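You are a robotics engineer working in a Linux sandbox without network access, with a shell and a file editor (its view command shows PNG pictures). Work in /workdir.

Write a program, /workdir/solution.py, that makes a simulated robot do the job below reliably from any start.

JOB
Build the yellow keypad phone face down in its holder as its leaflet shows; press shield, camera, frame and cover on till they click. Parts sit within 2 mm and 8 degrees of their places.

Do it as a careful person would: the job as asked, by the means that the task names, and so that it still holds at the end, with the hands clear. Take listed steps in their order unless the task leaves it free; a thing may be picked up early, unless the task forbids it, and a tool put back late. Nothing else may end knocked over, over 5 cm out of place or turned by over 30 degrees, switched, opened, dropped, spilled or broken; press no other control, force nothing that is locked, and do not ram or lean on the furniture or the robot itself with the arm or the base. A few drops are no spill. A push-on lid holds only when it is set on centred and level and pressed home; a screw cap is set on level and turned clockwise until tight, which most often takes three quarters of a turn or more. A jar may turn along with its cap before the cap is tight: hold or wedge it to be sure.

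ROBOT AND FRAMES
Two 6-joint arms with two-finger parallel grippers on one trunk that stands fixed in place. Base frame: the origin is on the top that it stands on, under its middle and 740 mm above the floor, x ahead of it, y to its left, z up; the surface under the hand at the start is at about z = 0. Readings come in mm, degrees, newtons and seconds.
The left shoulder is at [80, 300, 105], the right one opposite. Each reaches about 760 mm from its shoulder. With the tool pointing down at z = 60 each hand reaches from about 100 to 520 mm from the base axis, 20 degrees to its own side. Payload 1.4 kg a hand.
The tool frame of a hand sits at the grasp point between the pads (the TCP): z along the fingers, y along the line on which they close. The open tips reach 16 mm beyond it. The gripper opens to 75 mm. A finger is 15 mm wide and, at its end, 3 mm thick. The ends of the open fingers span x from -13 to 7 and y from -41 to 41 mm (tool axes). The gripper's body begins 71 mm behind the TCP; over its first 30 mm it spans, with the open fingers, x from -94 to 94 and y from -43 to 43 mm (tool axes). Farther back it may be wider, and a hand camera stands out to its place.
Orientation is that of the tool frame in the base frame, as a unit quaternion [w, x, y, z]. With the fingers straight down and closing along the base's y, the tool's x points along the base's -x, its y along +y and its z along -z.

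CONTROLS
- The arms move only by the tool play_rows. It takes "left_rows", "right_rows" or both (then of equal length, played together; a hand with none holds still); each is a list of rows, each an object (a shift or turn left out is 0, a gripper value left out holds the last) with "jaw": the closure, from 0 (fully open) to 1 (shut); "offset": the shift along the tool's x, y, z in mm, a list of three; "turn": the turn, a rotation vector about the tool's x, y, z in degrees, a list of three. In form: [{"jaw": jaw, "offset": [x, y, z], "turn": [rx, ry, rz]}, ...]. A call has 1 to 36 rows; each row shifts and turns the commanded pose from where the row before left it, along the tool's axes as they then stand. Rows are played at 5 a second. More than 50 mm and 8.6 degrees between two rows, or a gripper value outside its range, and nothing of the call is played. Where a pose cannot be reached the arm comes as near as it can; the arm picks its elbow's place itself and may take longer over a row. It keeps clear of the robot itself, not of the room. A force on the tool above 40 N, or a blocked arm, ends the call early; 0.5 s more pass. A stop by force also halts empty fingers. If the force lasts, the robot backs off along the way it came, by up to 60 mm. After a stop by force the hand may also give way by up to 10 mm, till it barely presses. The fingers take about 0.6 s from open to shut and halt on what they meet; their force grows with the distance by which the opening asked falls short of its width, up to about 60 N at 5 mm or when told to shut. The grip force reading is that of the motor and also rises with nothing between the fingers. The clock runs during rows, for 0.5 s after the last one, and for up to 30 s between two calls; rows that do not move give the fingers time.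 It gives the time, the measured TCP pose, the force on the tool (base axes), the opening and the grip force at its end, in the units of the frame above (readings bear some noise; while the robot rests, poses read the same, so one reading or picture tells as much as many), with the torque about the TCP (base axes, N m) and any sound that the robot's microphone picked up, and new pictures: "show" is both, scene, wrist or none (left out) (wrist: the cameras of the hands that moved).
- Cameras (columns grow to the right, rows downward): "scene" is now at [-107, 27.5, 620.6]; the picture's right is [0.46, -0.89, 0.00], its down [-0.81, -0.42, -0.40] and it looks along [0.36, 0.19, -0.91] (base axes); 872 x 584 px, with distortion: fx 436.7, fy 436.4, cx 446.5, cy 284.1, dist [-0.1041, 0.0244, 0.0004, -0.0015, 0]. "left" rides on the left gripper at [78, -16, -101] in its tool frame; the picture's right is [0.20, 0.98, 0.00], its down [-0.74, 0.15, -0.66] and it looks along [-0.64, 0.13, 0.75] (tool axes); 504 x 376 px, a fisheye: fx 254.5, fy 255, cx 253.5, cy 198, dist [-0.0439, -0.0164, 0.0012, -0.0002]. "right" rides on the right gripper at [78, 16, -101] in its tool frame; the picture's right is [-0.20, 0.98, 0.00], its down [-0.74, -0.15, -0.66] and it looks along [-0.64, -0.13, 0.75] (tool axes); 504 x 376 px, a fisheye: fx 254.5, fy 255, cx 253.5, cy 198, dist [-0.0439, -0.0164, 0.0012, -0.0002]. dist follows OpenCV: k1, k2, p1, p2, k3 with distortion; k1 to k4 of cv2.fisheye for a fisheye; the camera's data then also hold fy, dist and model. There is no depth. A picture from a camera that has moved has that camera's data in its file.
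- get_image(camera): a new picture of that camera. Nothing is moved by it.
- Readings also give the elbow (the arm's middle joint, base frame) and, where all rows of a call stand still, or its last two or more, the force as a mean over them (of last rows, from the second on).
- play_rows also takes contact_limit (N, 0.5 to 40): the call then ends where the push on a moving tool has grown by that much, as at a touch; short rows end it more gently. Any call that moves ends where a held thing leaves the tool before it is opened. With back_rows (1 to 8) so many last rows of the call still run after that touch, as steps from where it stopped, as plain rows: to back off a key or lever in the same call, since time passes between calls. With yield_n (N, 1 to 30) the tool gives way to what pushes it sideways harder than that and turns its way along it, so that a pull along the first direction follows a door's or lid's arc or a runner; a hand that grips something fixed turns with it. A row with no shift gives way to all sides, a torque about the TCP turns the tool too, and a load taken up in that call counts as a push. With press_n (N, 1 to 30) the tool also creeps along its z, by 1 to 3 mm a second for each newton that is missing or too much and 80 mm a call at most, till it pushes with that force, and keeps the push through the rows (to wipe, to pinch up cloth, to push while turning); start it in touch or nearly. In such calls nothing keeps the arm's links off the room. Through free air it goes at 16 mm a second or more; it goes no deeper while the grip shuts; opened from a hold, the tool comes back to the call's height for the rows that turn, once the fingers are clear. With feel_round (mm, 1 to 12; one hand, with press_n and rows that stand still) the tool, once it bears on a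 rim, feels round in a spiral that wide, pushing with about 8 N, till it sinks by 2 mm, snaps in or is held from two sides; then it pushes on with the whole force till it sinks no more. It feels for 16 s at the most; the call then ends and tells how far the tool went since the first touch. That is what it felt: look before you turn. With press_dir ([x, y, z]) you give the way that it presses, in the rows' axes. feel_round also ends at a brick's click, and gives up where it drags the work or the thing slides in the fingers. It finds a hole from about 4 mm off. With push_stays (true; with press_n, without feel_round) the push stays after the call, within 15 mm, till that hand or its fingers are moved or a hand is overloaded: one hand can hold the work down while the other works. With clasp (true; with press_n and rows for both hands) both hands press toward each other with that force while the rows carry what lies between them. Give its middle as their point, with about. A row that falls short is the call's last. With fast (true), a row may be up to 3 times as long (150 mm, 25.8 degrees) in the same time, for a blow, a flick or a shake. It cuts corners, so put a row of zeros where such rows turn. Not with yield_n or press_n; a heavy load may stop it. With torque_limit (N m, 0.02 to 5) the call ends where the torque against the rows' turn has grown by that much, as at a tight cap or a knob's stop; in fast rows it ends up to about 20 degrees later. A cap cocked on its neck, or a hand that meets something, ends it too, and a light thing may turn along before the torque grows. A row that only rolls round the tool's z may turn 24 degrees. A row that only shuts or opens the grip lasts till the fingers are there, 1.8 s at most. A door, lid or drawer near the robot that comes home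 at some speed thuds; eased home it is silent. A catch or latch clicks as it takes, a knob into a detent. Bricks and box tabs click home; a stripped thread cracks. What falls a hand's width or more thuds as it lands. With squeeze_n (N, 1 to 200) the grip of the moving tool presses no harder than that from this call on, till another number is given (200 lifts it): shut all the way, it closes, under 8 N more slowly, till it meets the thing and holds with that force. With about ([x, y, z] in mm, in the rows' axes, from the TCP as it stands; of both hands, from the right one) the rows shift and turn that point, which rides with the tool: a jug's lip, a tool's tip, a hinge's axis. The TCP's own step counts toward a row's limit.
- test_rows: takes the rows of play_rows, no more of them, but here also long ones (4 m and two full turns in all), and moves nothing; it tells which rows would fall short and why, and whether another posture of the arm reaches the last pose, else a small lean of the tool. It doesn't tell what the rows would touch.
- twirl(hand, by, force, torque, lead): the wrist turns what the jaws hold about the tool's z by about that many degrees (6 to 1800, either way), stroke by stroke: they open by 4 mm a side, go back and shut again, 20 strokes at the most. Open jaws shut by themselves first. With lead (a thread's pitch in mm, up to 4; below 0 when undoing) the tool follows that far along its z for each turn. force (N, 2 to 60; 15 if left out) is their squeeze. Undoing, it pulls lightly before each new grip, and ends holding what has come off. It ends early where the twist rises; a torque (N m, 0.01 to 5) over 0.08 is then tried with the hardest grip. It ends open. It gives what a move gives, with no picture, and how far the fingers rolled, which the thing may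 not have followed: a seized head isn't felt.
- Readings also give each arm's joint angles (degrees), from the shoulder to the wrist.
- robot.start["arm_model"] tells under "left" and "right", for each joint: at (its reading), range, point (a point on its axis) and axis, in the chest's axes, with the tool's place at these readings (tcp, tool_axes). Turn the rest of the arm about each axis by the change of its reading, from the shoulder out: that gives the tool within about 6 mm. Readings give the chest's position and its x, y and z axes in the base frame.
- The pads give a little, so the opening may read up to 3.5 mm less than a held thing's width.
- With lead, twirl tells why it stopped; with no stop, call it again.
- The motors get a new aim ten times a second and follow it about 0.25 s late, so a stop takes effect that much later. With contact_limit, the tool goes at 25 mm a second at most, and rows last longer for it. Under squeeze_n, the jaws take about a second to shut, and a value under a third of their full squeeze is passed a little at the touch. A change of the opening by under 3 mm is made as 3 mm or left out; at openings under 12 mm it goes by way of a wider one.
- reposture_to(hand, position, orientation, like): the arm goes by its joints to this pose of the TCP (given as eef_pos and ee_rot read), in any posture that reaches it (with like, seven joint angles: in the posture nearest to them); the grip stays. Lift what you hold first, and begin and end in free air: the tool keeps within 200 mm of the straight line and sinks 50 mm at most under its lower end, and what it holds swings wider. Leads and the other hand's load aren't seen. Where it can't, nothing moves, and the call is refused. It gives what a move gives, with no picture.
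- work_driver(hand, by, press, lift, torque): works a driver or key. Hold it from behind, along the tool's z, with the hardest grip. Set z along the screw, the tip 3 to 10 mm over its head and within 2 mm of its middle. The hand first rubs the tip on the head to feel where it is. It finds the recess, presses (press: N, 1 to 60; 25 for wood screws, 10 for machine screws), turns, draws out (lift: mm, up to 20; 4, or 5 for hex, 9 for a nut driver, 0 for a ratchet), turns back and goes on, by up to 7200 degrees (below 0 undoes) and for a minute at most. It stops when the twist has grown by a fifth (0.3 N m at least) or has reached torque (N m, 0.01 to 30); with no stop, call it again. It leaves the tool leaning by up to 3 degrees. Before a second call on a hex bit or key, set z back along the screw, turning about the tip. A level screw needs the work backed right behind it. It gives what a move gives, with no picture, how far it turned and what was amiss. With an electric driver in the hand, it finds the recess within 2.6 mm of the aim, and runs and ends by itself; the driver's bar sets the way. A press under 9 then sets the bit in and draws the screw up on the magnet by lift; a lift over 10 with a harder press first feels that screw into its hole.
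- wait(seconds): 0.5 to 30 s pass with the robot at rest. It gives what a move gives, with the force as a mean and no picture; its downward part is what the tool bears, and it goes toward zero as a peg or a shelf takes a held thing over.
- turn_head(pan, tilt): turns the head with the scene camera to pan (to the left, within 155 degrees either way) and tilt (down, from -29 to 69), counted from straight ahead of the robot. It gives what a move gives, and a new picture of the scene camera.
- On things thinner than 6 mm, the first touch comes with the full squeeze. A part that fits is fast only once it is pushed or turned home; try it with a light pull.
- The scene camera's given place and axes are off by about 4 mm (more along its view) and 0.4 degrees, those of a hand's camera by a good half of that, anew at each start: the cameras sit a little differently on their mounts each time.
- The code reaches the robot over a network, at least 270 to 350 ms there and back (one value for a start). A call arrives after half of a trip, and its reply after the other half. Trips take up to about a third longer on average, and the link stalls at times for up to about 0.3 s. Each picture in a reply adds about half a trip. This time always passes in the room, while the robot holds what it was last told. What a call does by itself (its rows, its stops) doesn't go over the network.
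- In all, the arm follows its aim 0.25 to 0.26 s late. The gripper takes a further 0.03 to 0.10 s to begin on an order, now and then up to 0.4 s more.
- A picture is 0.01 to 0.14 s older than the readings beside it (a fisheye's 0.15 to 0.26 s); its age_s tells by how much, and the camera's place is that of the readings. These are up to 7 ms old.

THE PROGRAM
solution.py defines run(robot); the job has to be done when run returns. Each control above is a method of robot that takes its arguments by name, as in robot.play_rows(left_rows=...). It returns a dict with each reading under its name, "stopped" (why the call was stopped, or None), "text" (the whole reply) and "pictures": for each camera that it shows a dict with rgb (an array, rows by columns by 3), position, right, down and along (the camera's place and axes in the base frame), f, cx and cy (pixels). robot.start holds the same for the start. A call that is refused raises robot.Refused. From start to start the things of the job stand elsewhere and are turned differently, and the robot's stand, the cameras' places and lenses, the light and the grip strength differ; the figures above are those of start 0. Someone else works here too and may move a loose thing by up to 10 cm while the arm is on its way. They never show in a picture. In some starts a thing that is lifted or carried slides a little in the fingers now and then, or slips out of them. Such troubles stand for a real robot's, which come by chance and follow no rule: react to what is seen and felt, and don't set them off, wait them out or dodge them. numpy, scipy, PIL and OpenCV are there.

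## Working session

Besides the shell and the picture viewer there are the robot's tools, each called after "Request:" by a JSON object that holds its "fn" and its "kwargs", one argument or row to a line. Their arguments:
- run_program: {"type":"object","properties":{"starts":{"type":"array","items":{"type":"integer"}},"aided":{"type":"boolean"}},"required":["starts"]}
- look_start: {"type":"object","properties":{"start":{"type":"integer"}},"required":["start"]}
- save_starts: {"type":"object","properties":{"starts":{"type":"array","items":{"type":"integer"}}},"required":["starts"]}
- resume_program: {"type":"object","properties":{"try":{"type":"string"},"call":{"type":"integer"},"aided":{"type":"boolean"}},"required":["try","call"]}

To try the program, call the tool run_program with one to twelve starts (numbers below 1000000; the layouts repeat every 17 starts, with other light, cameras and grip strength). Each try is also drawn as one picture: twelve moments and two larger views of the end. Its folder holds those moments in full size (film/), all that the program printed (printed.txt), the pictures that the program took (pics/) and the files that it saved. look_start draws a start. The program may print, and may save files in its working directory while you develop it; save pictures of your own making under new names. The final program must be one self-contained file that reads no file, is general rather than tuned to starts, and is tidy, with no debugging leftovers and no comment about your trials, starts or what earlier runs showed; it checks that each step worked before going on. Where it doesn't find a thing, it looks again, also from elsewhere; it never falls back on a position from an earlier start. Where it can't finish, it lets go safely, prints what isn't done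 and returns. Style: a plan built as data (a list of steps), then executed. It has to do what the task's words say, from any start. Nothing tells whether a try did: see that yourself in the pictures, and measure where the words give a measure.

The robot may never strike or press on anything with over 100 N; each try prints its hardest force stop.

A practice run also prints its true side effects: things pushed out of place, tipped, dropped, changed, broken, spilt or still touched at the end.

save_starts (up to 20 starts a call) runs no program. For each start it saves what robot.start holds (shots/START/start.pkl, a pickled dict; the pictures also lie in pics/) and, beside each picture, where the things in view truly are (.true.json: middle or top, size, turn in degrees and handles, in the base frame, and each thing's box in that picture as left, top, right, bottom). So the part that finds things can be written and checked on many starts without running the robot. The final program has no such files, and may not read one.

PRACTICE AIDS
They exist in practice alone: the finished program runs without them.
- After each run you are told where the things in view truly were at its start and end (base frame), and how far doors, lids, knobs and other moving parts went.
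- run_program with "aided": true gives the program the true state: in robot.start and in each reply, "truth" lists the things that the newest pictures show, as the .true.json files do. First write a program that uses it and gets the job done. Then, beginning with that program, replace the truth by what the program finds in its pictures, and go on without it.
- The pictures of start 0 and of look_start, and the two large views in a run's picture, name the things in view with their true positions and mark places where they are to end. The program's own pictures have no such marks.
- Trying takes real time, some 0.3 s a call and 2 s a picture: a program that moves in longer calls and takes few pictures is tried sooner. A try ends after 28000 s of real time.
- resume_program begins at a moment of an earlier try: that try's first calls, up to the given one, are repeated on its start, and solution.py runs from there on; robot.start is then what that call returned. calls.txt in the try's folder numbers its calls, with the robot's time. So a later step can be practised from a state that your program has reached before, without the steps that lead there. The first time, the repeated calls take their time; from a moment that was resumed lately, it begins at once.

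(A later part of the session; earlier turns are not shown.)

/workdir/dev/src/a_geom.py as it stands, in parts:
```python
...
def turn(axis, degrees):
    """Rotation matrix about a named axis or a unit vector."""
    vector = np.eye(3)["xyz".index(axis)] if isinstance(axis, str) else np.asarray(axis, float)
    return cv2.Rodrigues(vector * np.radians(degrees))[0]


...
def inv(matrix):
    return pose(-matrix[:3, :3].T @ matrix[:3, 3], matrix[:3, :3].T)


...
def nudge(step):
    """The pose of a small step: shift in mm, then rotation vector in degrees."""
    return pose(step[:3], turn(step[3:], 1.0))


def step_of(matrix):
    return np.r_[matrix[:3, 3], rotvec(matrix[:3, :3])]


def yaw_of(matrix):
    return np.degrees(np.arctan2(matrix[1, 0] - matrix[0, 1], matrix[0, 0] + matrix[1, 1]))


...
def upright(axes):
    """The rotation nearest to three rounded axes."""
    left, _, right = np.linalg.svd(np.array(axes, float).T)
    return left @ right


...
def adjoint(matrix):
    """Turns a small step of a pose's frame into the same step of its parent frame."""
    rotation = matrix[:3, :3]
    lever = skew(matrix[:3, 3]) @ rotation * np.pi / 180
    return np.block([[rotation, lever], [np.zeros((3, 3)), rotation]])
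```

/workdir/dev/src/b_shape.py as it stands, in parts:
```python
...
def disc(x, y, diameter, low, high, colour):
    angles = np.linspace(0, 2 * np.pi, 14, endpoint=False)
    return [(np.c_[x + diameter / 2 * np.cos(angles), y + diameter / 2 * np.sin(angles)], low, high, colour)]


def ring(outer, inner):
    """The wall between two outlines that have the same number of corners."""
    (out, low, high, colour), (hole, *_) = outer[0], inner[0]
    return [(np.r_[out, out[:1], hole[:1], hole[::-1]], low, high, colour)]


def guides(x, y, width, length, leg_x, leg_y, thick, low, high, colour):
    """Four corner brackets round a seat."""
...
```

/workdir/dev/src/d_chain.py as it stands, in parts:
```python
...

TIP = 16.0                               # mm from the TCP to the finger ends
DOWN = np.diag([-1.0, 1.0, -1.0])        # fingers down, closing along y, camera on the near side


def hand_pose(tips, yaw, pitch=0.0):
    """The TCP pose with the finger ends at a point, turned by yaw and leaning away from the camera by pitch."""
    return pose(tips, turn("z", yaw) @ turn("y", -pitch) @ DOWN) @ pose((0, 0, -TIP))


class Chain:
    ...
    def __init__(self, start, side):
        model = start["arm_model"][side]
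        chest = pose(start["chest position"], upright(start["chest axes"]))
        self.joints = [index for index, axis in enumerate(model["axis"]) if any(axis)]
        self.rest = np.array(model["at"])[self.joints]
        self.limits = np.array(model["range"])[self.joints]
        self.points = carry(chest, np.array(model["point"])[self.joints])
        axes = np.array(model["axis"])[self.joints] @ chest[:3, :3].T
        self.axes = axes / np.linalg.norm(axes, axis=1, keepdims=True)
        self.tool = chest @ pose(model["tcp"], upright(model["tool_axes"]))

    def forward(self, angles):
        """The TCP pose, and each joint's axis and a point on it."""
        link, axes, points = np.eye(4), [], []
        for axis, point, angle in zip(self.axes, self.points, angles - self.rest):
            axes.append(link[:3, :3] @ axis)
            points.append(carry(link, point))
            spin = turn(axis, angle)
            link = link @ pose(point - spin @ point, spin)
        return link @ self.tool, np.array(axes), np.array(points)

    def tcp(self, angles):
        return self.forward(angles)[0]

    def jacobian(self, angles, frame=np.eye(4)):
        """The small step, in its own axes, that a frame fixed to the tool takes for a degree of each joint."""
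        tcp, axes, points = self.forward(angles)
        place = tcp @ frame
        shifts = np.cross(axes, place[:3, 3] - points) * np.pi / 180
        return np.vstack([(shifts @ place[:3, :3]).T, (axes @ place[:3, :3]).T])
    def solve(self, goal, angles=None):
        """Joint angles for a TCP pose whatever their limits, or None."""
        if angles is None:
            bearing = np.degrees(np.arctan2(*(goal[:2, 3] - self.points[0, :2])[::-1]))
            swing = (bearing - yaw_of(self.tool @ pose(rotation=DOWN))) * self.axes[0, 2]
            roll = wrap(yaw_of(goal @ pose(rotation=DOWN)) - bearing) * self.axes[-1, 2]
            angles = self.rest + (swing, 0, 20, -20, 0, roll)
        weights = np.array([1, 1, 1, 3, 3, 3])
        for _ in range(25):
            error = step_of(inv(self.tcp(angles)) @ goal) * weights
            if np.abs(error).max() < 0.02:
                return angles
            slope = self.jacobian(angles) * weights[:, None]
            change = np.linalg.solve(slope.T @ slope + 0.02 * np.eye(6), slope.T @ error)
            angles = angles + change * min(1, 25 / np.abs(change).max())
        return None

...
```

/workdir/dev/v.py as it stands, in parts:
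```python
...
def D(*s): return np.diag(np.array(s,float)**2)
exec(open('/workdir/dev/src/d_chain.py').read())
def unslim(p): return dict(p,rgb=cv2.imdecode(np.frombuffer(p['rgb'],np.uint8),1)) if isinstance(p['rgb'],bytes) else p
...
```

View /workdir/tmp/a.png

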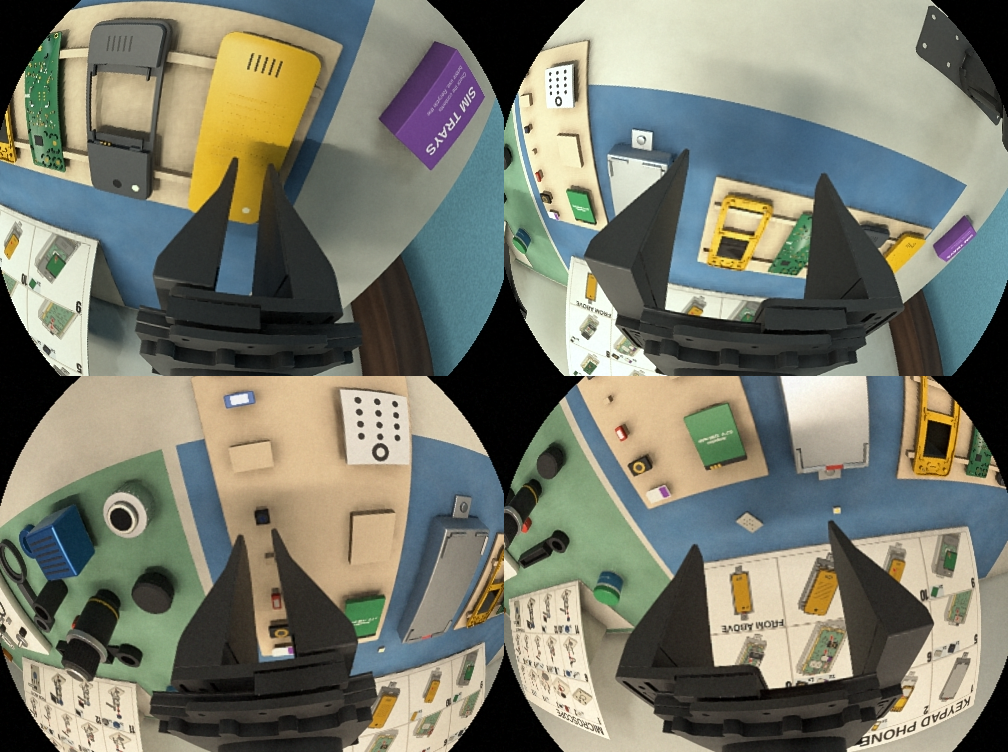

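```bash
cd /workdir/dev; cat > src/e_things.py <<'EOF'
# ---------------------------------------------------------------- the things of the job
# Each thing's frame has its origin under its middle, x across the phone and y toward the phone's top.
# A colour is that of the top, or a pair for top and sides.

YELLOW = ((203, 160, 41), (108, 77, 15))
GREY = ((72, 74, 72), (43, 42, 38))
DECK = ((62, 64, 60), (43, 42, 38))
WOOD = ((172, 153, 120), (80, 68, 50))
RAIL = ((185, 166, 131), (80, 68, 50))
STEEL = ((184, 186, 186), (61, 79, 99))
BLACK = ((19, 30, 21), (19, 30, 21))
FINGER = ((42, 42, 43), (42, 42, 43))
GOLD, TIN, DARK, PALE = (165, 146, 62), (200, 196, 180), (40, 39, 34), (202, 201, 160)


def shell_look():
    look = ring(box(0, 0, 53, 131, 0, 2, YELLOW, 6.4), box(0, -32, 40.4, 42, 0, 2, YELLOW, 0.01))
    look += ring(box(0, 0, 56, 134, 0, 4.8, YELLOW, 7.9), box(0, 0, 53, 131, 0, 4.8, YELLOW, 6.4))
    look += box(0, 21.5, 35.4, 44.4, 2, 2, (45, 44, 35)) + box(0, 55.6, 10, 1.2, 2, 2, (131, 89, 8))
    for side in (-1, 1):
        for y in (57.2, -60.2):
            look += disc(18 * side, y, 4.6, 2, 5.9, YELLOW)
        for y in (36.4, -42):
            look += box(25.5 * side, y, 1.1, 11, 2, 6.2, YELLOW)
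    look += disc(18, 57.2, 2, 5.9, 9, (197, 172, 104)) + disc(-18, -60.2, 2, 5.9, 9, (197, 172, 104))
    for y, width, length, leg in ((55.6, 17.4, 9.4, 3), (21.5, 43.4, 53.4, 7), (-32, 46.4, 48.4, 7)):
        look += guides(0, y, width, length, leg, leg, 1.1, 2, 3.7, YELLOW)
    return look


def board_look():
    look = box(0, 0, 48, 125, 0, 1.3, ((55, 108, 66), (10, 14, 10))) + box(7, 33.2, 12, 10, 1.3, 2.1, (42, 48, 39))
    for x, y, width, length in ((-16, 53.2, 8, 8), (0, 53.2, 9, 9), (-16, 33.2, 7, 15), (2, -52, 22, 15)):
        look += guides(x, y, width + 1, length + 1, 2.6, 2.6, 1.2, 1.3, 2.9, BLACK) + box(x, y, 4.4, 4.4, 1.3, 1.3, GOLD)
    look += guides(7, 33.2, 27, 19, 2.6, 2.6, 1.2, 1.3, 2.9, BLACK)
    look += guides(0, -10, 26, 16, 4.5, 4.5, 1.3, 1.3, 2.8, (131, 153, 121))
    for x in (-7, 0):
        for y in (-13, -10, -7):
            look += box(x, y, 2.6, 1.6, 1.3, 1.3, GOLD)
    for x, y in ((18, 57.2), (-18, -60.2)):
        look += disc(x, y, 4.8, 1.3, 1.3, GOLD) + disc(x, y, 2.8, 1.3, 1.3, (90, 94, 65))
    return look


def back_marks(top, slot_length, slot_colour):
    """Lamp window, camera window and speaker slots, as frame and cover both have them."""
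    look = disc(-16, 53.7, 6, top, top, PALE) + disc(0, 53.7, 8, top, top, DARK)
    for x in range(-6, 11, 4):
        look += box(x, -52, 1.2, slot_length, top, top, slot_colour)
    return look


def frame_look():
    look = ring(box(0, 0, 56, 134, 0, 5, GREY, 7.9), box(0, -8.65, 50.4, 59.9, 0, 5, GREY, 0.01))
    look += box(0, 16.9, 50.4, 8.8, 3.9, 4.9, DECK) + box(0, -35.1, 50.4, 7, 3.9, 4.9, DECK)
    for edge, way in ((21.3, 1), (-38.6, -1)):
        (outline, *rest), = box(0, 0, 51.8, 129.8, 5, 8.9, GREY, 5.8)
        cut = outline[:, 1] * way < 0
        outline[cut] = np.c_[np.sign(outline[cut, 0]) * 25.9, np.full(cut.sum(), edge)]
        look.append((outline, *rest))
    look += guides(0, -8.9, 39.4, 57.4, 8, 8, 1.1, 4.9, 8.2, DECK)
    for x in (6.2, 9.7, 13.2):
        look += box(x, 20.5, 1.8, 1.2, 5.9, 8.4, (GOLD, GOLD))
    return look + back_marks(8.9, 12, (52, 54, 52))


def cover_look():
    return box(0, 0, 56, 134, 0, 7, YELLOW, 7.9) + back_marks(7, 10, (106, 81, 30))


def keypad_look():
    rubber = ((211, 208, 198), (85, 80, 71))
    look = box(0, 0, 45, 47, 0, 5.3, rubber) + disc(0, 15.9, 11.7, 5.3, 5.3, DARK) + disc(0, 15.9, 6.2, 5.3, 5.3, rubber)
    for x in (-12.6, 0, 12.6):
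        for row in range(4):
            look += disc(x, 5.9 - 7.5 * row, 4.1, 5.3, 5.3, DARK)
    return look


def display_look():
    return (box(0, 0, 42, 52, 2.9, 3.6, ((159, 157, 152), (190, 190, 190)))
            + box(0, -17.4, 22.2, 17.2, 3.6, 3.6, (200, 109, 36)) + box(0, -12, 16, 2.8, 3.6, 3.6, (118, 88, 26)))


def shield_look():
    look = box(0, 0, 26, 18, 2.9, 3.6, ((162, 162, 158), (190, 190, 190)))
    for column in range(-2, 3):
        for row in range(-1, 2):
            look += disc(4.07 * column, 4.07 * row, 1.2, 3.6, 3.6, (19, 16, 8))
    return look


def battery_look():
    look = box(0, 0, 38, 56, 0, 4.9, ((60, 128, 76), (43, 64, 36))) + box(0, 25.65, 38, 4.7, 4.9, 4.9, (49, 49, 38))
    for x in (6.1, 9.6, 13.1):
        look += box(x, 25.65, 2, 3, 4.9, 4.9, GOLD)
    return look + box(0, 2.7, 18, 2.5, 4.9, 4.9, (134, 164, 127)) + box(0, -2.3, 28, 2.5, 4.9, 4.9, (134, 164, 127))


def sim_look():
    outline = np.array([(12.5, 7.5), (-12.5, 7.5), (-12.5, -7.5), (9.8, -7.5), (12.5, -4.8)])
    return [(outline, 0, 0.7, ((200, 196, 180), (152, 141, 138)))] + box(-7.7, 0, 7, 12.5, 0.7, 0.7, (111, 62, 125))


def holder_look():
    look = box(0, 0, 68.5, 147, 0, 20.2, STEEL) + box(0, 72, 17.6, 4.5, 20.2, 20.2, (150, 56, 48))
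    look += guides(0, 0, 58.6, 136.6, 20.9, 20.3, 3.1, 20.2, 24, (STEEL[0], (99, 100, 101)))
    for y in (-85.8, 85.8):
        look += box(0, y, 23, 21, 0, 2, STEEL) + disc(0, y, 7.4, 2, 3.5, ((191, 189, 187), (99, 100, 101)))
    return look


def housing_rack_look():
    return box(0, 0, 340, 160, 0, 5.3, WOOD) + box(0, 44.2, 330, 6.5, 5.3, 13, RAIL) + box(0, -44.2, 330, 6.5, 5.3, 13, RAIL)


def small_rack_look():
    look = box(0, 0, 136, 270, 0, 5.3, WOOD)
    for part in PARTS.values():
        if part.rack == "small rack":
            look += box(*part.slot, 0.8 * part.size[0], 0.8 * part.size[1], 5.3, RACK_TOP, RAIL)
    return look


@dataclass
class Part:
    size: tuple      # width, length and height of what the fingers take hold of
    look: list       # prisms
    rack: str        # the rack that has a slot for it
    slot: tuple      # where on that rack
    host: str        # what it goes into
    seat: tuple      # where in the host
    depth: float     # how far the guides of the seat stand up round it
    grips: tuple     # best first: (axis along which the fingers close, their offset along the other axis)
    tips: float      # height of the finger ends over its underside when it is held
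    same: int = 360  # the least turn after which it is the same again


RACK_TOP = 13.0
PARTS = {
    "shell": Part((56, 134, 4.8), shell_look(), "housing rack", (129, 0),
                  "holder", (0, 0, 20.2), 3.8, (("x", 0),), 1.2),
    "earpiece": Part((16, 8, 3.7), box(0, 0, 16, 8, 0, 3.7, ((70, 94, 148), (50, 58, 82))) + box(0, 0, 9.2, 5.5, 3.7, 3.7, TIN),
                     "small rack", (42.2, -112.3), "shell", (0, 55.6, 2), 1.7, (("x", 0), ("y", 0)), 1.8, 180),
    "display": Part((42, 52, 3.6), display_look(), "small rack", (-35.4, -7.9),
                    "shell", (0, 21.5, 2), 1.7, (("x", 0), ("y", 0)), 1.2),
    "keypad": Part((45, 47, 5.3), keypad_look(), "small rack", (-35.4, -90.6),
                   "shell", (0, -32, 2), 1.7, (("x", 4), ("y", 0)), 3.0),
    "board": Part((48, 125, 1.3), board_look(), "housing rack", (43, 0),
                  "shell", (0, 0, 5.9), 3.0, (("x", 0),), -0.6),
    "camera": Part((9, 9, 3.6), box(0, 0, 9, 9, 0, 3.6, ((44, 41, 36), (44, 41, 36))) + disc(0, 0, 5.3, 3.6, 3.6, (58, 66, 81)),
                   "small rack", (42.2, -36.9), "board", (0, 53.2, 1.3), 1.6, (("y", 0), ("x", 0)), 1.6, 90),
    "shield": Part((26, 18, 3.6), shield_look(), "small rack", (42.2, -76.2),
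                   "board", (7, 33.2, 1.3), 1.6, (("x", 0), ("y", 0)), 1.2, 180),
    "motor": Part((7, 15, 4.2), box(0, 0, 7, 15, 0, 4.2, ((150, 60, 46), (89, 37, 24))) + box(0, 0, 4.2, 9.1, 4.2, 4.2, TIN),
                  "small rack", (42.2, 38.6), "board", (-16, 33.2, 1.3), 1.6, (("x", 0), ("y", 0)), 1.8, 180),
    "lamp": Part((8, 8, 3.5), box(0, 0, 8, 8, 0, 3.5, ((179, 175, 155), (102, 103, 91))) + disc(0, 0, 5, 3.5, 4, ((195, 170, 62),) * 2),
                 "small rack", (42.2, 0.3), "board", (-16, 53.2, 1.3), 1.6, (("x", 0), ("y", 0)), 1.6, 90),
    "sim": Part((25, 15, 0.8), sim_look(), "small rack", (42.2, 117),
                "board", (0, -10, 1.3), 1.5, (("x", 0), ("y", 0)), -0.6),
    "speaker": Part((22, 15, 4), box(0, 0, 22, 15, 0, 4, ((51, 46, 40), (51, 46, 40))) + disc(0, 0, 12.6, 4, 4, (177, 145, 68))
                    + disc(0, 0, 6.9, 4, 4, (71, 66, 53)),
                    "small rack", (42.2, 79), "board", (2, -52, 1.3), 1.6, (("x", 0), ("y", 0)), 1.8, 180),
    "frame": Part((56, 134, 5), frame_look(), "housing rack", (-43, 0),
                  "shell", (0, 0, 4.9), 2.0, (("x", 0),), 1.2),
    "battery": Part((38, 56, 4.9), battery_look(), "small rack", (-35.4, 79),
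                    "frame", (0, -8.9, 4.9), 3.3, (("x", 0),), 1.8),
    "cover": Part((56, 134, 7), cover_look(), "housing rack", (-129, 0),
                  "frame", (0, 0, 5), 3.0, (("x", 0),), 2.0),
}
LOOKS = {name: part.look for name, part in PARTS.items()}
LOOKS.update({"holder": holder_look(), "housing rack": housing_rack_look(), "small rack": small_rack_look()})

# A finger's cross-sections: height over its end, near and far edge, inner and outer face.
FINGER_SECTIONS = np.array([(0, -6.4, 4.6, 0, 2.6), (3, -6.3, 7.5, 0, 3.35), (8, -6.2, 12.2, 0.1, 4.3),
                            (16, -6.2, 19.6, 0.3, 5.6), (28, -6.4, 30, 0.9, 7.8), (42, -6.4, 41.5, 1.7, 13.7),
                            (56, -6, 52, 2.7, 21), (72, -6, 52, 2.7, 27)])
PALM = np.array([(x, y, z) for x in (-22, 40) for y in (-62, 62) for z in (66, 130)], float)


def finger_section(height, width, side):
    """The corners of one finger's cross-section, in the hand's frame."""
    near, far, inner, outer = (np.interp(height, FINGER_SECTIONS[:, 0], column) for column in FINGER_SECTIONS.T[1:])
    corners = np.array([(near, inner), (far, inner), (far, outer), (near, outer)]) + (0, width / 2)
    return (corners * (1, side))[::side]


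def fingers_look(width):
    return [(finger_section(height + 0.5, width, side), height, height + 1, FINGER)
            for side in (-1, 1) for height in range(50)]
EOF
cat > src/f_map.py <<'EOF'
# ---------------------------------------------------------------- the map


def doubt_of(*sigmas):
    return np.diag(np.array(sigmas, float) ** 2)


class Map:
    """Where everything is: a tree of frames and the errors of the arms' readings, under one Kalman filter.

    A frame's error is a small step in its own axes. The frame None is the robot's base.
    """

    def __init__(self):
        self.state, self.cov = np.zeros(0), np.zeros((0, 0))
        self.slots, self.parents, self.places, self.arms = {}, {}, {}, {}

    def reserve(self, name, doubt):
        """Gives a name its slot in the state, with errors that depend on nothing else."""
        if name not in self.slots:
            self.slots[name] = slice(len(self.state), len(self.state) + len(doubt))
            self.state, self.cov = np.pad(self.state, (0, len(doubt))), np.pad(self.cov, (0, len(doubt)))
        slot = self.slots[name]
        self.cov[slot], self.cov[:, slot] = 0, 0
        self.cov[slot, slot] = doubt
        return slot

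    def put(self, name, parent, place, doubt):
        self.reserve(name, doubt)
        self.parents[name], self.places[name] = parent, place

    def children(self, name):
        return [child for child, parent in self.parents.items() if parent == name]

    def locate(self, name):
        """A frame's pose, and how its error depends on the state."""
        slope = np.zeros((6, len(self.state)))
        if name is None:
            return np.eye(4), slope
        if name in self.arms:
            place, slope[:, self.slots[name]] = self.arms[name].true_pose()
            return place, slope
        outer, slope = self.locate(self.parents[name])
        slope = adjoint(inv(self.places[name])) @ slope
        slope[:, self.slots[name]] += np.eye(6)
        return outer @ self.places[name], slope

    def between(self, outer, name):
        (origin, outer_slope), (place, slope) = self.locate(outer), self.locate(name)
        place = inv(origin) @ place
        return place, slope - adjoint(inv(place)) @ outer_slope

    def pose(self, name, outer=None):
        return self.between(outer, name)[0]

    def hand_to(self, name, parent):
        """From now on the frame rides with another parent."""
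        place, slope = self.between(parent, name)
        change = np.eye(len(self.state))
        change[self.slots[name]] = slope
        self.cov = change @ self.cov @ change.T
        self.parents[name], self.places[name] = parent, place

    def loosen(self, name, doubt):
        self.cov[self.slots[name], self.slots[name]] += doubt

    def fade(self, indices, share, doubt):
        """Some errors are partly drawn anew."""
        self.state[indices] *= share
        self.cov[indices] *= share
        self.cov[:, indices] *= share
        self.cov[indices, indices] += (1 - share * share) * doubt

    def learn(self, slope, doubt, step, information):
        """Takes in a finding: something with this slope and doubt was corrected by `step` on that information."""
        gain = self.cov @ slope.T @ np.linalg.inv(doubt)
        self.cov = self.cov - gain @ (doubt - np.linalg.inv(np.linalg.inv(doubt) + information)) @ gain.T
        self.cov = (self.cov + self.cov.T) / 2
        self.state += gain @ step
        for name in self.places:
            self.places[name] = self.places[name] @ nudge(self.state[self.slots[name]])
            self.state[self.slots[name]] = 0

    def measure(self, outer, name, place, sigmas):
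        """Takes in that a frame has this pose in another, within so much on each axis."""
        guess, slope = self.between(outer, name)
        doubt = slope @ self.cov @ slope.T + 1e-6 * np.eye(6)
        information = np.linalg.inv(doubt_of(*sigmas))
        step = np.linalg.solve(np.linalg.inv(doubt) + information, information @ step_of(inv(guess) @ place))
        self.learn(slope, doubt, step, information)
EOF
python - <<'EOF'
import re
s=open('src/d_chain.py').read()
s=s.replace('''TIP = 16.0                               # mm from the TCP to the finger ends
DOWN = np.diag([-1.0, 1.0, -1.0])        # fingers down, closing along y, camera on the near side


def hand_pose(tips, yaw, pitch=0.0):
    """The TCP pose with the finger ends at a point, turned by yaw and leaning away from the camera by pitch."""
    return pose(tips, turn("z", yaw) @ turn("y", -pitch) @ DOWN) @ pose((0, 0, -TIP))
''','''# The hand's frame lies between the finger ends: z up the fingers, y along their closing, x away from the camera.
HAND = pose((0, 0, 16), np.diag([-1.0, 1.0, -1.0]))


def hand_pose(tips, yaw, pitch=0.0):
    """The hand with its finger ends at a point, turned by yaw and pointing away from the camera by pitch."""
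    return pose(tips, turn("z", yaw) @ turn("y", -pitch))
''')
s=s.replace('upright(model["tool_axes"]))\n','upright(model["tool_axes"])) @ HAND\n').replace('self.tool','self.home').replace('"""The TCP pose, and','"""The hand\'s pose, and')
s=s.replace('''    def tcp(self, angles):
        return self.forward(angles)[0]

    def jacobian(self, angles, frame=np.eye(4)):
        """The small step, in its own axes, that a frame fixed to the tool takes for a degree of each joint."""
        tcp, axes, points = self.forward(angles)
        place = tcp @ frame
''','''    def hand(self, angles):
        return self.forward(angles)[0]

    def jacobian(self, angles, frame=np.eye(4)):
        """The small step, in its own axes, that a frame fixed to the hand takes for a degree of each joint."""
        hand, axes, points = self.forward(angles)
        place = hand @ frame
''').replace('self.tcp(','self.hand(').replace('for a TCP pose','for a pose of the hand').replace('yaw_of(self.home @ pose(rotation=DOWN))','yaw_of(self.home)').replace('yaw_of(goal @ pose(rotation=DOWN))','yaw_of(goal)')
open('src/d_chain_old.py','w').write(open('src/d_chain.py').read()); open('src/d_chain.py','w').write(s)
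EOF
mv src/d_chain_old.py old_chain.py; sed -i "s#/workdir/dev/src/d_chain.py#/workdir/dev/old_chain.py#" v.py; cat src/d_chain.py | sed -n 1,70p
```

```text
# ---------------------------------------------------------------- kinematics

# The hand's frame lies between the finger ends: z up the fingers, y along their closing, x away from the camera.
HAND = pose((0, 0, 16), np.diag([-1.0, 1.0, -1.0]))


def hand_pose(tips, yaw, pitch=0.0):
    """The hand with its finger ends at a point, turned by yaw and pointing away from the camera by pitch."""
    return pose(tips, turn("z", yaw) @ turn("y", -pitch))


class Chain:
    """Forward and inverse kinematics of one arm."""

    def __init__(self, start, side):
        model = start["arm_model"][side]
        chest = pose(start["chest position"], upright(start["chest axes"]))
        self.joints = [index for index, axis in enumerate(model["axis"]) if any(axis)]
        self.rest = np.array(model["at"])[self.joints]
        self.limits = np.array(model["range"])[self.joints]
        self.points = carry(chest, np.array(model["point"])[self.joints])
        axes = np.array(model["axis"])[self.joints] @ chest[:3, :3].T
        self.axes = axes / np.linalg.norm(axes, axis=1, keepdims=True)
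        self.home = chest @ pose(model["tcp"], upright(model["tool_axes"])) @ HAND

    def forward(self, angles):
        """The hand's pose, and each joint's axis and a point on it."""
        link, axes, points = np.eye(4), [], []
        for axis, point, angle in zip(self.axes, self.points, angles - self.rest):
            axes.append(link[:3, :3] @ axis)
            points.append(carry(link, point))
            spin = turn(axis, angle)
            link = link @ pose(point - spin @ point, spin)
        return link @ self.home, np.array(axes), np.array(points)

    def hand(self, angles):
        return self.forward(angles)[0]

    def jacobian(self, angles, frame=np.eye(4)):
        """The small step, in its own axes, that a frame fixed to the hand takes for a degree of each joint."""
        hand, axes, points = self.forward(angles)
        place = hand @ frame
        shifts = np.cross(axes, place[:3, 3] - points) * np.pi / 180
        return np.vstack([(shifts @ place[:3, :3]).T, (axes @ place[:3, :3]).T])

    def solve(self, goal, angles=None):
        """Joint angles for a pose of the hand whatever their limits, or None."""
        if angles is None:
            bearing = np.degrees(np.arctan2(*(goal[:2, 3] - self.points[0, :2])[::-1]))
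            swing = (bearing - yaw_of(self.home)) * self.axes[0, 2]
            roll = wrap(yaw_of(goal) - bearing) * self.axes[-1, 2]
            angles = self.rest + (swing, 0, 20, -20, 0, roll)
        weights = np.array([1, 1, 1, 3, 3, 3])
        for _ in range(25):
            error = step_of(inv(self.hand(angles)) @ goal) * weights
            if np.abs(error).max() < 0.02:
                return angles
            slope = self.jacobian(angles) * weights[:, None]
            change = np.linalg.solve(slope.T @ slope + 0.02 * np.eye(6), slope.T @ error)
            angles = angles + change * min(1, 25 / np.abs(change).max())
        return None

    def room(self, angles):
        """Degrees left to the nearest end of a joint."""
        return -99.0 if angles is None else np.minimum(angles - self.limits[:, 0], self.limits[:, 1] - angles).min()
```

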